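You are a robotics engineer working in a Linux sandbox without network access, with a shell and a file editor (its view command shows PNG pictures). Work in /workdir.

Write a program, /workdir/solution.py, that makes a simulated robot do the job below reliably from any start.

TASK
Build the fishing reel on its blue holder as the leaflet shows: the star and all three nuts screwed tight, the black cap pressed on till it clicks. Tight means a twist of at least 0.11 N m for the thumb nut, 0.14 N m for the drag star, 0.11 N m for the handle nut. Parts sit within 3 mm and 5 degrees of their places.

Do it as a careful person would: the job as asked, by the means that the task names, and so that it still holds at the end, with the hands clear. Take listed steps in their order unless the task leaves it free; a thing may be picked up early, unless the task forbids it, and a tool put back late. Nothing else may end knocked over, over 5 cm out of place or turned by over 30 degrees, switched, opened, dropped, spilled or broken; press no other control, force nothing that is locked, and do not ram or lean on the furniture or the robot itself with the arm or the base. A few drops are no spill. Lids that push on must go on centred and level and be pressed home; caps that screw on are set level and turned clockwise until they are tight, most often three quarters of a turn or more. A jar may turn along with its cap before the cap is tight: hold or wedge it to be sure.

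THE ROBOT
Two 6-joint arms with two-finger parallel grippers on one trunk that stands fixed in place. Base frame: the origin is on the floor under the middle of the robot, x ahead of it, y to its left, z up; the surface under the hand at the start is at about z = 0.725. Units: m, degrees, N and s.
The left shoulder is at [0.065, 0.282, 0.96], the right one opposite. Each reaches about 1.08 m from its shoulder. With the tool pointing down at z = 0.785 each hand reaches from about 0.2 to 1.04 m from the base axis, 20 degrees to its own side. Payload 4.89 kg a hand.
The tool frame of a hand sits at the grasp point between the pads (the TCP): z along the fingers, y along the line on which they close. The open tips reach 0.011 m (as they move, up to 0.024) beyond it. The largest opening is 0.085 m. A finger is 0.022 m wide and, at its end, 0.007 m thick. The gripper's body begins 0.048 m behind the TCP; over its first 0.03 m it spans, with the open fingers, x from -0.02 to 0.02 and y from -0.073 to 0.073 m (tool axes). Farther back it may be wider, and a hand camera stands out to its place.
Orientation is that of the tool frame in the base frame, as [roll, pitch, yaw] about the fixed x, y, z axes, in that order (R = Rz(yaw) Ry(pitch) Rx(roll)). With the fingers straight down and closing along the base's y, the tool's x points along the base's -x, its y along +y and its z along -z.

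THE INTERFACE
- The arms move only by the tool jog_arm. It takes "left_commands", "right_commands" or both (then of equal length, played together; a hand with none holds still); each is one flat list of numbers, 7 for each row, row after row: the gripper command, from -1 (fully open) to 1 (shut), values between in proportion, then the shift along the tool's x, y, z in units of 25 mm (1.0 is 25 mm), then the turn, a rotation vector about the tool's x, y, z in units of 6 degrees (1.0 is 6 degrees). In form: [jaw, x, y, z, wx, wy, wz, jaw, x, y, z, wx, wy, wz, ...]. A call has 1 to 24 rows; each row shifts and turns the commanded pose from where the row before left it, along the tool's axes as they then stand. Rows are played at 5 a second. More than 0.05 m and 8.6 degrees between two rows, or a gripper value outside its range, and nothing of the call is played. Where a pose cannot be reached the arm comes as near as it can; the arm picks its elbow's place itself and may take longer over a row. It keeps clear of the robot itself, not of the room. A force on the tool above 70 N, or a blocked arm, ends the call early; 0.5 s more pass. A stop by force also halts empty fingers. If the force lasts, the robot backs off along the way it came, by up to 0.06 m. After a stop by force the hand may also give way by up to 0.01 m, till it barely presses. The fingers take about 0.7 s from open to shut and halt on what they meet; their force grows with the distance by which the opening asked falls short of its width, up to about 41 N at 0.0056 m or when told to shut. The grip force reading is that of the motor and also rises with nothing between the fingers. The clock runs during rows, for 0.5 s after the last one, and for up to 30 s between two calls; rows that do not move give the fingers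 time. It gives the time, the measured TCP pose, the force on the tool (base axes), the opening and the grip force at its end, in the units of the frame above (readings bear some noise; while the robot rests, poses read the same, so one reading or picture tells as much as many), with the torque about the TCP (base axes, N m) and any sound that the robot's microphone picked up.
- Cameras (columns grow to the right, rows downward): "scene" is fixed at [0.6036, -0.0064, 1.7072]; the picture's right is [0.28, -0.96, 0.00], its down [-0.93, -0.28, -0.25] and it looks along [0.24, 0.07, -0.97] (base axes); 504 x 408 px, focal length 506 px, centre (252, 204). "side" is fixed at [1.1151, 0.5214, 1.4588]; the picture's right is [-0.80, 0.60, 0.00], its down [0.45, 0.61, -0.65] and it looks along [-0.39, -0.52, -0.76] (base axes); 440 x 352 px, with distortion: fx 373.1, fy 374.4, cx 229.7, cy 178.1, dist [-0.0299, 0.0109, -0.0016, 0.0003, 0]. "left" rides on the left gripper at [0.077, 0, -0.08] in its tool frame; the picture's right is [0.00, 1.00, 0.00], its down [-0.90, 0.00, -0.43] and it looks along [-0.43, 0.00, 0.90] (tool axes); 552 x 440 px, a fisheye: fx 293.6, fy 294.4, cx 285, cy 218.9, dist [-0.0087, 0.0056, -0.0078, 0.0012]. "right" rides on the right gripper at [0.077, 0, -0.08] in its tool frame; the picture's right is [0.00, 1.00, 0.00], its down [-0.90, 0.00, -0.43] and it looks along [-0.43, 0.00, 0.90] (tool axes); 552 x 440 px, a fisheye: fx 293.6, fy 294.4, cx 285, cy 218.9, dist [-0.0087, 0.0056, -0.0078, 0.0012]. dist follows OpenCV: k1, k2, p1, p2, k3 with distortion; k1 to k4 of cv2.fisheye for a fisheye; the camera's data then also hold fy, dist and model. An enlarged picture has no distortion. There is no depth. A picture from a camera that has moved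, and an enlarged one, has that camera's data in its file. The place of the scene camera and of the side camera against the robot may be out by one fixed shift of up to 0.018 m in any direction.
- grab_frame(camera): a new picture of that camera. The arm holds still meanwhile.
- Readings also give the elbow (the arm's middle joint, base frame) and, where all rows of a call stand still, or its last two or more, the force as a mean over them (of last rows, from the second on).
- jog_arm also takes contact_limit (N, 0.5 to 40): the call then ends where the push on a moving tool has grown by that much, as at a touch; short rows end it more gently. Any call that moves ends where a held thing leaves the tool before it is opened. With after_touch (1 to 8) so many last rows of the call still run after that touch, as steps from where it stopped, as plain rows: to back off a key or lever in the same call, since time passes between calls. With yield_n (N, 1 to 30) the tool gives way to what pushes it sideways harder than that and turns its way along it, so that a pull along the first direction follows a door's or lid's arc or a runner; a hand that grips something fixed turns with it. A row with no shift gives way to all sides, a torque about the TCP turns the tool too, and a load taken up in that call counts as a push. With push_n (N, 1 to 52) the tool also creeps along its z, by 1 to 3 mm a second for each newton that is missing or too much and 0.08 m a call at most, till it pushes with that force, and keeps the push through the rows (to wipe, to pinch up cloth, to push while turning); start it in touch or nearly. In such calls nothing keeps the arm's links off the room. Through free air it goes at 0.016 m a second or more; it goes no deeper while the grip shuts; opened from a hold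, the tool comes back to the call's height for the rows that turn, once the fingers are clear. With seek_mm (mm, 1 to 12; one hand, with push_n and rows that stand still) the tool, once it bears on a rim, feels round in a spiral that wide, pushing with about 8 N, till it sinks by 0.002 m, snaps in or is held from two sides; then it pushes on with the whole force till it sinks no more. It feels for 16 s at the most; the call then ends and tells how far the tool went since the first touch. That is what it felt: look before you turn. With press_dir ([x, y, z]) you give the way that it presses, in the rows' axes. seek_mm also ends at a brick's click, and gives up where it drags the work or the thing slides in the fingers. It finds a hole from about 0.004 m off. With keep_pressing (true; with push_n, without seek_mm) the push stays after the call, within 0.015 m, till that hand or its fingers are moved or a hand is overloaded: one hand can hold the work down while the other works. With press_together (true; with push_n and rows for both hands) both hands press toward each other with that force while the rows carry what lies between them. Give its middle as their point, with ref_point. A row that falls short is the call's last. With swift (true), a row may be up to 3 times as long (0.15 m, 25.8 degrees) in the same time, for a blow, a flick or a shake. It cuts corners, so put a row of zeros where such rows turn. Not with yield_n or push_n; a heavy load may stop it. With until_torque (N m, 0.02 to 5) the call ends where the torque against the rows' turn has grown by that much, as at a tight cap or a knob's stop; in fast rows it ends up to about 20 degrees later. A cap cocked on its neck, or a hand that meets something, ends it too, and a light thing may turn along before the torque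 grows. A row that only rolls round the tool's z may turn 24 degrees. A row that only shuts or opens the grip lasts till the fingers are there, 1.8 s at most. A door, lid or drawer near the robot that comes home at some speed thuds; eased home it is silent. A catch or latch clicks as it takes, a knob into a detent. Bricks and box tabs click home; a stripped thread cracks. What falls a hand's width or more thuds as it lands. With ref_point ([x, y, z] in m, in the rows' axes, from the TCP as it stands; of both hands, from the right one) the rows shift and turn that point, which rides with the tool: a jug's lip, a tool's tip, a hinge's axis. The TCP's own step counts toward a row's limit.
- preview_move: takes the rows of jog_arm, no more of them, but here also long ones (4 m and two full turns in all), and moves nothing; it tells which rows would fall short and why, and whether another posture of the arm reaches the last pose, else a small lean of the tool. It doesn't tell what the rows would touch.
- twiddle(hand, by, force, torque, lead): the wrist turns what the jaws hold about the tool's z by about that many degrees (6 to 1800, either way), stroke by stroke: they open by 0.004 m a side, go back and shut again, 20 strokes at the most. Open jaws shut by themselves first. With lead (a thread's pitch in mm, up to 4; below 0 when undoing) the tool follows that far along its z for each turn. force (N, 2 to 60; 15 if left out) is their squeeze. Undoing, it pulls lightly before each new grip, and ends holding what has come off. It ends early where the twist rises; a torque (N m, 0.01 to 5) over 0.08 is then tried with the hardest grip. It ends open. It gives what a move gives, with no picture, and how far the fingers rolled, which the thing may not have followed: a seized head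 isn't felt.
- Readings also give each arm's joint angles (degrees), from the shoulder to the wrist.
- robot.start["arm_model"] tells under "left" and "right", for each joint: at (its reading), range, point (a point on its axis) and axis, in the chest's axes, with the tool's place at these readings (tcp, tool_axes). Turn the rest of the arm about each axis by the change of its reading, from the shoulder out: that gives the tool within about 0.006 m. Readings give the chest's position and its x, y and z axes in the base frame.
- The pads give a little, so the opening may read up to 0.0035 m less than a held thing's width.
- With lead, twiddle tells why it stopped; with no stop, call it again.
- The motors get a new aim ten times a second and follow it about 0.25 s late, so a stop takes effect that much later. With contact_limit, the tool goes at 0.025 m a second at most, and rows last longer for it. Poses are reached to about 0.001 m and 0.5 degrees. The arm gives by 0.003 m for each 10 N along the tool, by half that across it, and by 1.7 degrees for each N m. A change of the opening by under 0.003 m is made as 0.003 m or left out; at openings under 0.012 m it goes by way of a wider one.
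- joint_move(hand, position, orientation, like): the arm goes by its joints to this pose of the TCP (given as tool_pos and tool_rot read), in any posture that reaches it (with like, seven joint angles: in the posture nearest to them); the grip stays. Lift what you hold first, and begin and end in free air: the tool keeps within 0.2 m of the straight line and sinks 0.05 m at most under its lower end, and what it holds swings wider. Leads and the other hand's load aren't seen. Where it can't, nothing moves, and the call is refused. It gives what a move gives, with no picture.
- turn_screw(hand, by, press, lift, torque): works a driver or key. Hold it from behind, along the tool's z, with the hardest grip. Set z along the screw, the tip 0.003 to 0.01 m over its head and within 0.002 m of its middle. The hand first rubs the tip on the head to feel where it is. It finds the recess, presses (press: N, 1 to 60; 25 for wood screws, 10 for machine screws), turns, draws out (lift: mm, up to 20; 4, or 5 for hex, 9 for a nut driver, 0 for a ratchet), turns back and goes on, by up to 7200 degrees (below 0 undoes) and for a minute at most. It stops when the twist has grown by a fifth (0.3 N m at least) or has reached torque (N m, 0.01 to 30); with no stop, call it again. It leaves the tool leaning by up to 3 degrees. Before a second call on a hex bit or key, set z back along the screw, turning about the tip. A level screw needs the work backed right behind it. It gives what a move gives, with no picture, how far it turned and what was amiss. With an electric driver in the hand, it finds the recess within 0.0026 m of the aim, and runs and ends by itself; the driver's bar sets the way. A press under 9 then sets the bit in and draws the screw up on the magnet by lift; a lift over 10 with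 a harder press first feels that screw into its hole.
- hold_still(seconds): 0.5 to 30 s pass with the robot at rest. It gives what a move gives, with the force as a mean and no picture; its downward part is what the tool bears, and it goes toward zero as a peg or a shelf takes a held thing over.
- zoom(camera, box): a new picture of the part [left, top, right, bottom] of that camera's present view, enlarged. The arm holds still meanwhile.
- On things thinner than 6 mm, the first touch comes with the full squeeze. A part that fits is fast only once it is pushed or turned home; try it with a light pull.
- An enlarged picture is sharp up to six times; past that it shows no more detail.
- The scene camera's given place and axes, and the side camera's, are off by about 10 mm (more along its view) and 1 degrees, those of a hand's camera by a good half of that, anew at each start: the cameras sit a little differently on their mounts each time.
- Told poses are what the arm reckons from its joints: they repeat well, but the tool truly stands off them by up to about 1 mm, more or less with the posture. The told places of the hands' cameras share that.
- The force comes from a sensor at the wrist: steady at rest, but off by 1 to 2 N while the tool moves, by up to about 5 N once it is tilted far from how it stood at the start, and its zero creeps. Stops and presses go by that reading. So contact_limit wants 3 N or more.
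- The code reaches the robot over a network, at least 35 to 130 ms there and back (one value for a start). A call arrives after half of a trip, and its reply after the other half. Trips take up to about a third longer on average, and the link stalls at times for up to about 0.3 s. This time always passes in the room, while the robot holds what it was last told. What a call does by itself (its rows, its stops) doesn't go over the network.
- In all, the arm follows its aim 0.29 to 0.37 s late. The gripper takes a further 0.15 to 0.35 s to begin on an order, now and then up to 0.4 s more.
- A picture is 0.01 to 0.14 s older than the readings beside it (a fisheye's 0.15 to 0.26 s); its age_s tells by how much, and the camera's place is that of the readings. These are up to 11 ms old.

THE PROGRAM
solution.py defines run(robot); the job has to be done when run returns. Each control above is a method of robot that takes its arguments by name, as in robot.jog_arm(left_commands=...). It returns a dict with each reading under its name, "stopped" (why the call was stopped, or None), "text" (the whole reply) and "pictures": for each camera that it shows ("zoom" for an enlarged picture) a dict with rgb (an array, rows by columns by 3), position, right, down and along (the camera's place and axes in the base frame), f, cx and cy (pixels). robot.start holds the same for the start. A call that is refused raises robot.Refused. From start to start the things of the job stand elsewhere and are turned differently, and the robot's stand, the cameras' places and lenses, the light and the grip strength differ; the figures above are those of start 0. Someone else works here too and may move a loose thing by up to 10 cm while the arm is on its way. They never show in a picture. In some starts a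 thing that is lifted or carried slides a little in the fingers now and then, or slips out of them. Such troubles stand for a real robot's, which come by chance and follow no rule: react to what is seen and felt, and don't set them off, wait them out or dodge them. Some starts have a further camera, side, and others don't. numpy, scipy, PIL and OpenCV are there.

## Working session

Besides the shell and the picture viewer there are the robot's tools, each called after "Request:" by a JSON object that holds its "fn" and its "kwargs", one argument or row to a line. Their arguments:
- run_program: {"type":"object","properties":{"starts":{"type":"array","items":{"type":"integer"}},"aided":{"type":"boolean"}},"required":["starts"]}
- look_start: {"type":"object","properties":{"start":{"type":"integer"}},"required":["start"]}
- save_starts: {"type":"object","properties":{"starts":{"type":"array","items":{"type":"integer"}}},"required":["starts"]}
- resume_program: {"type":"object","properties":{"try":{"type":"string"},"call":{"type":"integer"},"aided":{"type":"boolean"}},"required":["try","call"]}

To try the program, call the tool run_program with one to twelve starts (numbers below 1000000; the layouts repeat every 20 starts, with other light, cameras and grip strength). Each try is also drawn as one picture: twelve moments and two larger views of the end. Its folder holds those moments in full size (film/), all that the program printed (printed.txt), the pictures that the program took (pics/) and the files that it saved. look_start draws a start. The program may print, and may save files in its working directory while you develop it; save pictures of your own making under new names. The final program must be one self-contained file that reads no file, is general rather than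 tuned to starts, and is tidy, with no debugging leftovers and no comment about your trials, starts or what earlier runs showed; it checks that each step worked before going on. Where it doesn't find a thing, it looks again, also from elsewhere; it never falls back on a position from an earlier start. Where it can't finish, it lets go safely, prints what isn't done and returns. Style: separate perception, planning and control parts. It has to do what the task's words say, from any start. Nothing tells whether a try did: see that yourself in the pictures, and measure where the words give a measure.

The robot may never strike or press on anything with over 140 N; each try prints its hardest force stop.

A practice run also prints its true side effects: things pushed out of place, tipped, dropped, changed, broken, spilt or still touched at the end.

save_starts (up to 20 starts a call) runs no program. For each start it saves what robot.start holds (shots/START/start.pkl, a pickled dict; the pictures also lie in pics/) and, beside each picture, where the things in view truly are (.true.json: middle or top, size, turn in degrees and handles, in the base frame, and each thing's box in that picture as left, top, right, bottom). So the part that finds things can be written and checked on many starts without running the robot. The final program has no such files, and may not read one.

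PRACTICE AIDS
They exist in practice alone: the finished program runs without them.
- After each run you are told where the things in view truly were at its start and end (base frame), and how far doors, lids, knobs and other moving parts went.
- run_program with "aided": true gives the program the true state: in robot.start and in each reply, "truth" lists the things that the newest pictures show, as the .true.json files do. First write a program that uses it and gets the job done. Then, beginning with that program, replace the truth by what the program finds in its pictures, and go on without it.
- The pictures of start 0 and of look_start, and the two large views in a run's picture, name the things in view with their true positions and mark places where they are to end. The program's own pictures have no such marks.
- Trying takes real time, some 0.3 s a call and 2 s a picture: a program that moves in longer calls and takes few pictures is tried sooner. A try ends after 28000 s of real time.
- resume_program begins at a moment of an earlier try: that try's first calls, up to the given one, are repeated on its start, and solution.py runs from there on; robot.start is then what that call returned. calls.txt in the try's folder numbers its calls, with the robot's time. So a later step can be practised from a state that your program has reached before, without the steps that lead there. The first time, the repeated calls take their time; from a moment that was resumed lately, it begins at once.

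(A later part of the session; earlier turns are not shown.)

Request:
{"fn": "run_program", "kwargs": {
  "starts": [0,10,6,4,9,18,3,8,14,7],
  "aided": true
}}

```text
start 0: the program ran to its end; ended at 1450 s after 979 calls; force stops 7, the hardest at 112 N; side effects: reel plate is still touched; reel crown is still touched; picture: runs/018_start0/film.png
truly, at the start (base frame, m): braid spool middle [0.894, 0.156, 0.765], turned -5.0 degrees; drive plate middle [0.9, 0.291, 0.786], turned -90.0 degrees; pinion middle [0.765, 0.06, 0.744], turned 80.0 degrees; ratchet wheel middle [0.81, 0.23, 0.745], turned -90.0 degrees; main gear middle [0.81, 0.305, 0.747], turned -90.0 degrees; carbon washer middle [0.73, 0.32, 0.746], turned -90.0 degrees; steel washer middle [0.73, 0.196, 0.746], turned -90.0 degrees; carbon washer middle [0.73, 0.258, 0.746], turned -90.0 degrees; steel washer middle [0.73, 0.134, 0.746], turned -90.0 degrees; spacer sleeve middle [0.77, 0.186, 0.747], turned -81.0 degrees; side cover middle [0.926, -0.067, 0.757], turned 107.0 degrees; crank handle middle [0.884, -0.246, 0.751], turned 152.0 degrees; thumb nut middle [0.79, -0.023, 0.743], turned 28.0 degrees; thumb nut middle [0.839, 0.14, 0.743], turned 156.0 degrees; spool cap middle [0.78, -0.212, 0.744], turned 10.0 degrees; drag star middle [0.81, -0.155, 0.746], turned -90.0 degrees
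truly, at the end (base frame, m): braid spool middle [0.752, -0.076, 0.794], turned -12.0 degrees; drive plate middle [0.757, -0.081, 0.853], turned -108.0 degrees; pinion middle [0.755, -0.076, 0.829], turned -10.0 degrees; ratchet wheel middle [0.747, -0.1, 0.821], turned -157.0 degrees; main gear middle [0.748, -0.1, 0.829], turned -177.0 degrees; carbon washer middle [0.749, -0.1, 0.839], turned -168.0 degrees; steel washer middle [0.749, -0.1, 0.841], turned -154.0 degrees; carbon washer middle [0.749, -0.1, 0.835], turned -177.0 degrees; steel washer middle [0.749, -0.1, 0.837], turned -147.0 degrees; spacer sleeve middle [0.75, -0.1, 0.852], turned -107.0 degrees; side cover middle [0.755, -0.08, 0.838], turned -107.0 degrees; crank handle middle [0.754, -0.102, 0.887], turned -113.0 degrees; thumb nut middle [0.727, -0.062, 0.857], turned -31.0 degrees; thumb nut middle [0.791, -0.082, 0.851], turned 167.0 degrees; spool cap middle [0.758, -0.078, 0.854], turned 65.0 degrees; drag star middle [0.752, -0.101, 0.868], turned -88.0 degrees

start 10: the program ran to its end; ended at 1647 s after 1061 calls; force stops 0; side effects: none; picture: runs/018_start10/film.png
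truly, at the start (base frame, m): braid spool middle [0.81, 0.102, 0.765], turned -5.0 degrees; drive plate middle [0.85, 0.241, 0.786], turned -90.0 degrees; pinion middle [0.74, -0.081, 0.744], turned -64.0 degrees; ratchet wheel middle [0.76, 0.18, 0.745], turned -90.0 degrees; main gear middle [0.76, 0.255, 0.747], turned -90.0 degrees; carbon washer middle [0.68, 0.27, 0.746], turned -90.0 degrees; steel washer middle [0.68, 0.146, 0.746], turned -90.0 degrees; carbon washer middle [0.68, 0.208, 0.746], turned -90.0 degrees; steel washer middle [0.68, 0.084, 0.746], turned -90.0 degrees; spacer sleeve middle [0.72, 0.087, 0.747], turned -69.0 degrees; side cover middle [0.878, -0.134, 0.757], turned -82.0 degrees; crank handle middle [0.881, -0.297, 0.751], turned 135.0 degrees; thumb nut middle [0.863, -0.004, 0.743], turned -81.0 degrees; thumb nut middle [0.735, 0.14, 0.743], turned 12.0 degrees; spool cap middle [0.76, -0.125, 0.744], turned -90.0 degrees; drag star middle [0.76, -0.205, 0.746], turned -90.0 degrees
truly, at the end (base frame, m): braid spool middle [0.79, -0.012, 0.793], turned 8.0 degrees; drive plate middle [0.79, -0.01, 0.853], turned -90.0 degrees; pinion middle [0.79, -0.009, 0.829], turned -129.0 degrees; ratchet wheel middle [0.79, -0.033, 0.823], turned -119.0 degrees; main gear middle [0.79, -0.033, 0.832], turned -140.0 degrees; carbon washer middle [0.79, -0.032, 0.841], turned -126.0 degrees; steel washer middle [0.79, -0.032, 0.843], turned -38.0 degrees; carbon washer middle [0.79, -0.032, 0.837], turned -125.0 degrees; steel washer middle [0.79, -0.032, 0.839], turned -118.0 degrees; spacer sleeve middle [0.79, -0.031, 0.854], turned -101.0 degrees; side cover middle [0.79, -0.012, 0.838], turned -90.0 degrees; crank handle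 middle [0.79, -0.028, 0.89], turned -90.0 degrees; thumb nut middle [0.823, 0.0, 0.853], turned -95.0 degrees; thumb nut middle [0.756, -0.001, 0.853], turned -11.0 degrees; spool cap middle [0.79, -0.007, 0.854], turned -26.0 degrees; drag star middle [0.79, -0.029, 0.87], turned -79.0 degrees

start 6: the program ran to its end; ended at 1596 s after 1169 calls; force stops 0; side effects: reel crown is still touched; picture: runs/018_start6/film.png
truly, at the start (base frame, m): braid spool middle [0.855, 0.125, 0.765], turned -90.0 degrees; drive plate middle [0.85, 0.241, 0.786], turned -90.0 degrees; pinion middle [0.759, 0.087, 0.744], turned -176.0 degrees; ratchet wheel middle [0.76, 0.18, 0.745], turned -90.0 degrees; main gear middle [0.76, 0.255, 0.747], turned -90.0 degrees; carbon washer middle [0.68, 0.27, 0.746], turned -90.0 degrees; steel washer middle [0.68, 0.146, 0.746], turned -90.0 degrees; carbon washer middle [0.68, 0.208, 0.746], turned -90.0 degrees; steel washer middle [0.68, 0.084, 0.746], turned -90.0 degrees; spacer sleeve middle [0.695, -0.015, 0.747], turned 31.0 degrees; side cover middle [0.838, -0.152, 0.757], turned 88.0 degrees; crank handle middle [0.871, -0.288, 0.751], turned 61.0 degrees; thumb nut middle [0.723, 0.113, 0.743], turned -168.0 degrees; thumb nut middle [0.698, -0.115, 0.743], turned -65.0 degrees; spool cap middle [0.769, -0.301, 0.744], turned -88.0 degrees; drag star middle [0.76, -0.205, 0.746], turned -90.0 degrees
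truly, at the end (base frame, m): braid spool middle [0.796, 0.001, 0.797], turned -77.0 degrees; drive plate middle [0.795, -0.002, 0.856], turned -87.0 degrees; pinion middle [0.796, 0.001, 0.832], turned 167.0 degrees; ratchet wheel middle [0.797, -0.022, 0.825], turned -138.0 degrees; main gear middle [0.797, -0.023, 0.833], turned -147.0 degrees; carbon washer middle [0.797, -0.023, 0.843], turned -162.0 degrees; steel washer middle [0.797, -0.023, 0.845], turned -126.0 degrees; carbon washer middle [0.797, -0.023, 0.839], turned -146.0 degrees; steel washer middle [0.797, -0.023, 0.841], turned -126.0 degrees; spacer sleeve middle [0.797, -0.022, 0.856], turned 15.0 degrees; side cover middle [0.796, -0.002, 0.841], turned -87.0 degrees; crank handle middle [0.796, -0.021, 0.891], turned 92.0 degrees; thumb nut middle [0.761, 0.006, 0.857], turned 153.0 degrees; thumb nut middle [0.828, 0.009, 0.858], turned -66.0 degrees; spool cap middle [0.796, 0.001, 0.858], turned -23.0 degrees; drag star middle [0.796, -0.022, 0.872], turned -77.0 degrees

start 4: the program ran to its end; ended at 1644 s after 1213 calls; force stops 0; side effects: reel crown is still touched; picture: runs/018_start4/film.png
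truly, at the start (base frame, m): braid spool middle [0.855, 0.225, 0.765], turned -90.0 degrees; drive plate middle [0.85, 0.341, 0.786], turned -90.0 degrees; pinion middle [0.666, -0.018, 0.744], turned 97.0 degrees; ratchet wheel middle [0.76, 0.28, 0.745], turned -90.0 degrees; main gear middle [0.76, 0.355, 0.747], turned -90.0 degrees; carbon washer middle [0.68, 0.37, 0.746], turned -90.0 degrees; steel washer middle [0.68, 0.246, 0.746], turned -90.0 degrees; carbon washer middle [0.68, 0.308, 0.746], turned -90.0 degrees; steel washer middle [0.68, 0.184, 0.746], turned -90.0 degrees; spacer sleeve middle [0.702, 0.128, 0.747], turned -38.0 degrees; side cover middle [0.874, -0.008, 0.757], turned -91.0 degrees; crank handle middle [0.751, -0.18, 0.751], turned 9.0 degrees; thumb nut middle [0.692, -0.058, 0.743], turned 173.0 degrees; thumb nut middle [0.72, 0.207, 0.743], turned -169.0 degrees; spool cap middle [0.709, -0.114, 0.744], turned -99.0 degrees; drag star middle [0.76, -0.105, 0.746], turned -90.0 degrees
truly, at the end (base frame, m): braid spool middle [0.79, 0.1, 0.789], turned -100.0 degrees; drive plate middle [0.789, 0.097, 0.848], turned -91.0 degrees; pinion middle [0.79, 0.1, 0.824], turned 70.0 degrees; ratchet wheel middle [0.789, 0.077, 0.816], turned -151.0 degrees; main gear middle [0.789, 0.077, 0.825], turned -172.0 degrees; carbon washer middle [0.789, 0.077, 0.834], turned -163.0 degrees; steel washer middle [0.789, 0.077, 0.836], turned -149.0 degrees; carbon washer middle [0.789, 0.077, 0.831], turned -162.0 degrees; steel washer middle [0.789, 0.077, 0.833], turned -136.0 degrees; spacer sleeve middle [0.789, 0.076, 0.847], turned -108.0 degrees; side cover middle [0.79, 0.097, 0.833], turned -91.0 degrees; crank handle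 middle [0.789, 0.076, 0.883], turned 91.0 degrees; thumb nut middle [0.824, 0.106, 0.849], turned 172.0 degrees; thumb nut middle [0.757, 0.107, 0.849], turned 168.0 degrees; spool cap middle [0.79, 0.1, 0.85], turned -154.0 degrees; drag star middle [0.789, 0.077, 0.864], turned -100.0 degrees

start 9: the program ran to its end; ended at 2161 s after 1130 calls; force stops 0; side effects: none; picture: runs/018_start9/film.png
truly, at the start (base frame, m): braid spool middle [0.836, 0.134, 0.765], turned -14.0 degrees; drive plate middle [0.85, 0.241, 0.786], turned -90.0 degrees; pinion middle [0.713, 0.033, 0.744], turned 138.0 degrees; ratchet wheel middle [0.76, 0.18, 0.745], turned -90.0 degrees; main gear middle [0.76, 0.255, 0.747], turned -90.0 degrees; carbon washer middle [0.68, 0.27, 0.746], turned -90.0 degrees; steel washer middle [0.68, 0.146, 0.746], turned -90.0 degrees; carbon washer middle [0.68, 0.208, 0.746], turned -90.0 degrees; steel washer middle [0.68, 0.084, 0.746], turned -90.0 degrees; spacer sleeve middle [0.776, 0.128, 0.747], turned 96.0 degrees; side cover middle [0.848, -0.131, 0.757], turned -90.0 degrees; crank handle middle [0.771, -0.265, 0.751], turned -11.0 degrees; thumb nut middle [0.669, -0.015, 0.743], turned 83.0 degrees; thumb nut middle [0.885, -0.059, 0.743], turned -178.0 degrees; spool cap middle [0.895, -0.308, 0.744], turned 154.0 degrees; drag star middle [0.76, -0.205, 0.746], turned -90.0 degrees
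truly, at the end (base frame, m): braid spool middle [0.79, 0.0, 0.789], turned -5.0 degrees; drive plate middle [0.79, -0.004, 0.848], turned -91.0 degrees; pinion middle [0.79, 0.0, 0.824], turned 57.0 degrees; ratchet wheel middle [0.79, -0.025, 0.816], turned -141.0 degrees; main gear middle [0.79, -0.025, 0.825], turned -161.0 degrees; carbon washer middle [0.79, -0.025, 0.834], turned -151.0 degrees; steel washer middle [0.79, -0.024, 0.836], turned -136.0 degrees; carbon washer middle [0.79, -0.025, 0.831], turned -146.0 degrees; steel washer middle [0.79, -0.025, 0.833], turned -131.0 degrees; spacer sleeve middle [0.79, -0.024, 0.847], turned -5.0 degrees; side cover middle [0.79, -0.004, 0.833], turned -91.0 degrees; crank handle middle [0.769, -0.161, 0.746], turned 19.0 degrees; thumb nut middle [0.757, 0.007, 0.849], turned 78.0 degrees; thumb nut middle [0.824, 0.005, 0.849], turned 175.0 degrees; spool cap middle [0.79, 0.0, 0.85], turned -141.0 degrees; drag star middle [0.79, -0.024, 0.864], turned -80.0 degrees

start 18: the program ran to its end; ended at 930 s after 683 calls; force stops 0; side effects: none; picture: runs/018_start18/film.png
truly, at the start (base frame, m): braid spool middle [0.825, 0.122, 0.765], turned 93.0 degrees; drive plate middle [0.85, 0.241, 0.786], turned -90.0 degrees; pinion middle [0.692, 0.021, 0.744], turned 8.0 degrees; ratchet wheel middle [0.76, 0.18, 0.745], turned -90.0 degrees; main gear middle [0.76, 0.255, 0.747], turned -90.0 degrees; carbon washer middle [0.68, 0.27, 0.746], turned -90.0 degrees; steel washer middle [0.68, 0.146, 0.746], turned -90.0 degrees; carbon washer middle [0.68, 0.208, 0.746], turned -90.0 degrees; steel washer middle [0.68, 0.084, 0.746], turned -90.0 degrees; spacer sleeve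 middle [0.721, -0.078, 0.747], turned -170.0 degrees; side cover middle [0.848, -0.131, 0.757], turned -90.0 degrees; crank handle middle [0.756, -0.309, 0.751], turned -146.0 degrees; thumb nut middle [0.733, 0.134, 0.743], turned -137.0 degrees; thumb nut middle [0.678, -0.088, 0.743], turned -90.0 degrees; spool cap middle [0.732, -0.151, 0.744], turned -126.0 degrees; drag star middle [0.76, -0.205, 0.746], turned -90.0 degrees
truly, at the end (base frame, m): braid spool middle [0.789, 0.0, 0.789], turned 103.0 degrees; drive plate middle [0.79, -0.003, 0.848], turned -90.0 degrees; pinion middle [0.789, 0.0, 0.824], turned -67.0 degrees; ratchet wheel middle [0.79, -0.024, 0.816], turned -140.0 degrees; main gear middle [0.79, -0.024, 0.825], turned -159.0 degrees; carbon washer middle [0.789, -0.024, 0.834], turned -151.0 degrees; steel washer middle [0.79, -0.024, 0.836], turned -140.0 degrees; carbon washer middle [0.79, -0.024, 0.831], turned -151.0 degrees; steel washer middle [0.789, -0.024, 0.833], turned -135.0 degrees; spacer sleeve middle [0.789, -0.023, 0.847], turned 160.0 degrees; side cover middle [0.789, -0.003, 0.833], turned -90.0 degrees; crank handle middle [0.756, -0.308, 0.751], turned -146.0 degrees; thumb nut middle [0.733, 0.135, 0.743], turned -137.0 degrees; thumb nut middle [0.688, -0.079, 0.744], turned 120.0 degrees; spool cap middle [0.732, -0.15, 0.744], turned -126.0 degrees; drag star middle [0.76, -0.204, 0.746], turned -90.0 degrees

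start 3: the program ran to its end; ended at 234 s after 143 calls; force stops 0; side effects: none; picture: runs/018_start3/film.png
truly, at the start (base frame, m): braid spool middle [0.775, 0.015, 0.765], turned 100.0 degrees; drive plate middle [0.85, 0.141, 0.786], turned -90.0 degrees; pinion middle [0.921, -0.193, 0.732], turned -178.0 degrees; ratchet wheel middle [0.76, 0.08, 0.745], turned -90.0 degrees; main gear middle [0.76, 0.155, 0.747], turned -90.0 degrees; carbon washer middle [0.68, 0.17, 0.746], turned -90.0 degrees; steel washer middle [0.68, 0.046, 0.746], turned -90.0 degrees; carbon washer middle [0.68, 0.108, 0.746], turned -90.0 degrees; steel washer middle [0.68, -0.016, 0.746], turned -90.0 degrees; spacer sleeve middle [0.678, -0.08, 0.747], turned -90.0 degrees; side cover middle [0.848, -0.231, 0.757], turned -90.0 degrees; crank handle middle [0.777, -0.429, 0.75], turned 65.0 degrees; thumb nut middle [0.754, -0.194, 0.743], turned 69.0 degrees; thumb nut middle [0.696, -0.145, 0.743], turned 69.0 degrees; spool cap middle [0.899, -0.351, 0.744], turned -120.0 degrees; drag star middle [0.76, -0.305, 0.746], turned -90.0 degrees
truly, at the end (base frame, m): braid spool middle [0.808, 0.001, 0.764], turned 105.0 degrees; drive plate middle [0.85, 0.141, 0.786], turned -90.0 degrees; pinion middle [0.921, -0.193, 0.732], turned -178.0 degrees; ratchet wheel middle [0.76, 0.08, 0.745], turned -90.0 degrees; main gear middle [0.76, 0.155, 0.747], turned -90.0 degrees; carbon washer middle [0.68, 0.17, 0.746], turned -90.0 degrees; steel washer middle [0.68, 0.046, 0.746], turned -90.0 degrees; carbon washer middle [0.68, 0.108, 0.746], turned -90.0 degrees; steel washer middle [0.68, -0.016, 0.746], turned -90.0 degrees; spacer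 sleeve middle [0.678, -0.08, 0.747], turned -90.0 degrees; side cover middle [0.848, -0.231, 0.757], turned -90.0 degrees; crank handle middle [0.777, -0.429, 0.75], turned 65.0 degrees; thumb nut middle [0.754, -0.194, 0.743], turned 69.0 degrees; thumb nut middle [0.696, -0.145, 0.743], turned 69.0 degrees; spool cap middle [0.899, -0.351, 0.744], turned -120.0 degrees; drag star middle [0.76, -0.305, 0.746], turned -90.0 degrees

start 8: the program ran to its end; ended at 1463 s after 1021 calls; force stops 0; side effects: none; picture: runs/018_start8/film.png
truly, at the start (base frame, m): braid spool middle [0.905, 0.075, 0.765], turned -90.0 degrees; drive plate middle [0.9, 0.191, 0.786], turned -90.0 degrees; pinion middle [0.813, 0.034, 0.744], turned -105.0 degrees; ratchet wheel middle [0.81, 0.13, 0.745], turned -90.0 degrees; main gear middle [0.81, 0.205, 0.747], turned -90.0 degrees; carbon washer middle [0.73, 0.22, 0.746], turned -90.0 degrees; steel washer middle [0.73, 0.096, 0.746], turned -90.0 degrees; carbon washer middle [0.73, 0.158, 0.746], turned -90.0 degrees; steel washer middle [0.73, 0.034, 0.746], turned -90.0 degrees; spacer sleeve middle [0.731, -0.152, 0.747], turned 19.0 degrees; side cover middle [0.97, -0.322, 0.755], turned -95.0 degrees; crank handle middle [0.816, -0.352, 0.751], turned 89.0 degrees; thumb nut middle [0.794, -0.14, 0.743], turned -162.0 degrees; thumb nut middle [0.762, -0.063, 0.743], turned 2.0 degrees; spool cap middle [0.9, -0.209, 0.744], turned 157.0 degrees; drag star middle [0.81, -0.255, 0.746], turned -90.0 degrees
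truly, at the end (base frame, m): braid spool middle [0.84, -0.05, 0.789], turned -82.0 degrees; drive plate middle [0.84, -0.054, 0.848], turned -92.0 degrees; pinion middle [0.84, -0.05, 0.824], turned -77.0 degrees; ratchet wheel middle [0.839, -0.074, 0.816], turned -51.0 degrees; main gear middle [0.839, -0.074, 0.825], turned -151.0 degrees; carbon washer middle [0.839, -0.074, 0.834], turned -62.0 degrees; steel washer middle [0.839, -0.074, 0.836], turned -62.0 degrees; carbon washer middle [0.839, -0.074, 0.831], turned -52.0 degrees; steel washer middle [0.84, -0.074, 0.833], turned -58.0 degrees; spacer sleeve middle [0.839, -0.074, 0.847], turned -30.0 degrees; side cover middle [0.84, -0.053, 0.833], turned -91.0 degrees; crank handle middle [0.84, -0.074, 0.883], turned 87.0 degrees; thumb nut middle [0.874, -0.045, 0.849], turned -154.0 degrees; thumb nut middle [0.807, -0.043, 0.849], turned -8.0 degrees; spool cap middle [0.84, -0.05, 0.85], turned -144.0 degrees; drag star middle [0.84, -0.074, 0.864], turned -141.0 degrees

start 14: the program ran to its end; ended at 1486 s after 1012 calls; force stops 0; side effects: reel nut1 is still touched; picture: runs/018_start14/film.png
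truly, at the start (base frame, m): braid spool middle [0.955, 0.175, 0.765], turned -90.0 degrees; drive plate middle [0.95, 0.291, 0.786], turned -90.0 degrees; pinion middle [0.891, 0.163, 0.744], turned 44.0 degrees; ratchet wheel middle [0.86, 0.23, 0.745], turned -90.0 degrees; main gear middle [0.86, 0.305, 0.747], turned -90.0 degrees; carbon washer middle [0.78, 0.32, 0.746], turned -90.0 degrees; steel washer middle [0.78, 0.196, 0.746], turned -90.0 degrees; carbon washer middle [0.78, 0.258, 0.746], turned -90.0 degrees; steel washer middle [0.78, 0.134, 0.746], turned -90.0 degrees; spacer sleeve middle [0.803, 0.045, 0.747], turned 137.0 degrees; side cover middle [0.948, -0.081, 0.757], turned -90.0 degrees; crank handle middle [1.003, -0.225, 0.751], turned -169.0 degrees; thumb nut middle [0.839, 0.132, 0.743], turned 179.0 degrees; thumb nut middle [0.81, -0.044, 0.743], turned -63.0 degrees; spool cap middle [0.838, -0.209, 0.744], turned 126.0 degrees; drag star middle [0.86, -0.155, 0.746], turned -90.0 degrees
truly, at the end (base frame, m): braid spool middle [0.891, 0.051, 0.789], turned -88.0 degrees; drive plate middle [0.891, 0.047, 0.848], turned -90.0 degrees; pinion middle [0.89, 0.051, 0.824], turned -36.0 degrees; ratchet wheel middle [0.891, 0.027, 0.816], turned -147.0 degrees; main gear middle [0.891, 0.027, 0.825], turned -149.0 degrees; carbon washer middle [0.891, 0.026, 0.834], turned -158.0 degrees; steel washer middle [0.891, 0.026, 0.836], turned -128.0 degrees; carbon washer middle [0.892, 0.026, 0.831], turned -149.0 degrees; steel washer middle [0.891, 0.026, 0.833], turned -128.0 degrees; spacer sleeve middle [0.891, 0.026, 0.847], turned 137.0 degrees; side cover middle [0.891, 0.047, 0.833], turned -90.0 degrees; crank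 handle middle [1.003, -0.225, 0.751], turned -169.0 degrees; thumb nut middle [0.857, 0.057, 0.849], turned 158.0 degrees; thumb nut middle [0.924, 0.057, 0.849], turned -52.0 degrees; spool cap middle [0.838, -0.209, 0.744], turned 126.0 degrees; drag star middle [0.86, -0.155, 0.746], turned -90.0 degrees

start 7: the program ran to its end; ended at 1561 s after 1048 calls; force stops 0; side effects: reel star is still touched; picture: runs/018_start7/film.png
truly, at the start (base frame, m): braid spool middle [0.955, 0.025, 0.765], turned -90.0 degrees; drive plate middle [0.95, 0.141, 0.786], turned -90.0 degrees; pinion middle [0.774, -0.196, 0.744], turned -88.0 degrees; ratchet wheel middle [0.86, 0.08, 0.745], turned -90.0 degrees; main gear middle [0.86, 0.155, 0.747], turned -90.0 degrees; carbon washer middle [0.78, 0.17, 0.746], turned -90.0 degrees; steel washer middle [0.78, 0.046, 0.746], turned -90.0 degrees; carbon washer middle [0.78, 0.108, 0.746], turned -90.0 degrees; steel washer middle [0.78, -0.016, 0.746], turned -90.0 degrees; spacer sleeve middle [0.972, -0.061, 0.747], turned -5.0 degrees; side cover middle [0.948, -0.231, 0.757], turned -90.0 degrees; crank handle middle [0.906, -0.408, 0.751], turned 149.0 degrees; thumb nut middle [0.778, -0.233, 0.743], turned 55.0 degrees; thumb nut middle [0.806, -0.172, 0.743], turned -52.0 degrees; spool cap middle [0.866, -0.198, 0.744], turned -56.0 degrees; drag star middle [0.86, -0.305, 0.746], turned -90.0 degrees
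truly, at the end (base frame, m): braid spool middle [0.89, -0.1, 0.789], turned -110.0 degrees; drive plate middle [0.891, -0.103, 0.848], turned -90.0 degrees; pinion middle [0.89, -0.099, 0.824], turned -13.0 degrees; ratchet wheel middle [0.891, -0.123, 0.816], turned -49.0 degrees; main gear middle [0.891, -0.123, 0.825], turned -41.0 degrees; carbon washer middle [0.891, -0.123, 0.834], turned -52.0 degrees; steel washer middle [0.891, -0.123, 0.836], turned -48.0 degrees; carbon washer middle [0.891, -0.123, 0.831], turned -40.0 degrees; steel washer middle [0.891, -0.123, 0.833], turned -45.0 degrees; spacer sleeve middle [0.891, -0.123, 0.847], turned -5.0 degrees; side cover middle [0.891, -0.103, 0.833], turned -90.0 degrees; crank handle middle [0.906, -0.408, 0.751], turned 149.0 degrees; thumb nut middle [0.924, -0.094, 0.849], turned -21.0 degrees; thumb nut middle [0.857, -0.094, 0.849], turned -70.0 degrees; spool cap middle [0.891, -0.099, 0.85], turned 24.0 degrees; drag star middle [0.891, -0.123, 0.864], turned -180.0 degrees
```

```bash
cd /workdir; ls; ls runs | tail -30; wc -l src/*.py dev/*.py
```

```text
dev
pics
runs
shots
solution.py
src
src_bak_ctx4
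start0
tmp
012_start9
013_start12
013_start18
013_start19
013_start4
013_start6
013_start9
015_start6
016_start126
016_start20
016_start21
016_start23
016_start25
016_start27
016_start28
016_start31
016_start34
016_start36
017_start126
017_start20
018_start0
018_start10
018_start14
018_start18
018_start3
018_start4
018_start6
018_start7
018_start8
018_start9
    93 src/00_head.py
   198 src/10_solids.py
    96 src/20_shapes.py
    85 src/25_steps.py
   171 src/30_fit.py
    33 src/35_track.py
   166 src/40_survey.py
    94 src/45_bench.py
   300 src/50_plan.py
   220 src/60_control.py
   364 src/70_job.py
    48 dev/cal1.py
    88 dev/ctl0.py
    32 dev/dims.py
     4 dev/ed.py
    79 dev/exp1.py
    38 dev/exp2.py
   123 dev/exp3.py
    58 dev/exp4.py
    30 dev/exp5.py
    14 dev/exp6.py
     5 dev/exp7.py
    48 dev/explib.py
    95 dev/harness.py
    12 dev/mont.py
  1820 dev/reel.py
    35 dev/t_fake.py
    36 dev/t_plan.py
    17 dev/t_survey.py
    43 dev/tri0.py
    60 dev/vis.py
  4505 total
# NOTES (dev)
Leaflet order: 1 frame (already on holder) 2 spool 3 drive plate (shaft toward -y, studs at +-x) 4 ratchet (drive shaft)+pinion (centre shaft)
5 main gear 6 carbon 7 steel 8 carbon 9 steel washer 10 sleeve 11 cover 12 two thumb nuts 13 black cap (click) 14 star (screw) 15 crank 16 blue nut.
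Leaflet 'from above': crank drawn along y (same dir as centre->drive shaft).
Truth lists do not include the blue nut or the holder. Board top z=0.737, table 0.725. Board offset varies in 0.05 steps, never turned.
Fixed on pegs: plate, gear, ratchet, washers, star. Others are scattered (may be on table or tilted over the board edge), or on their own peg.
```

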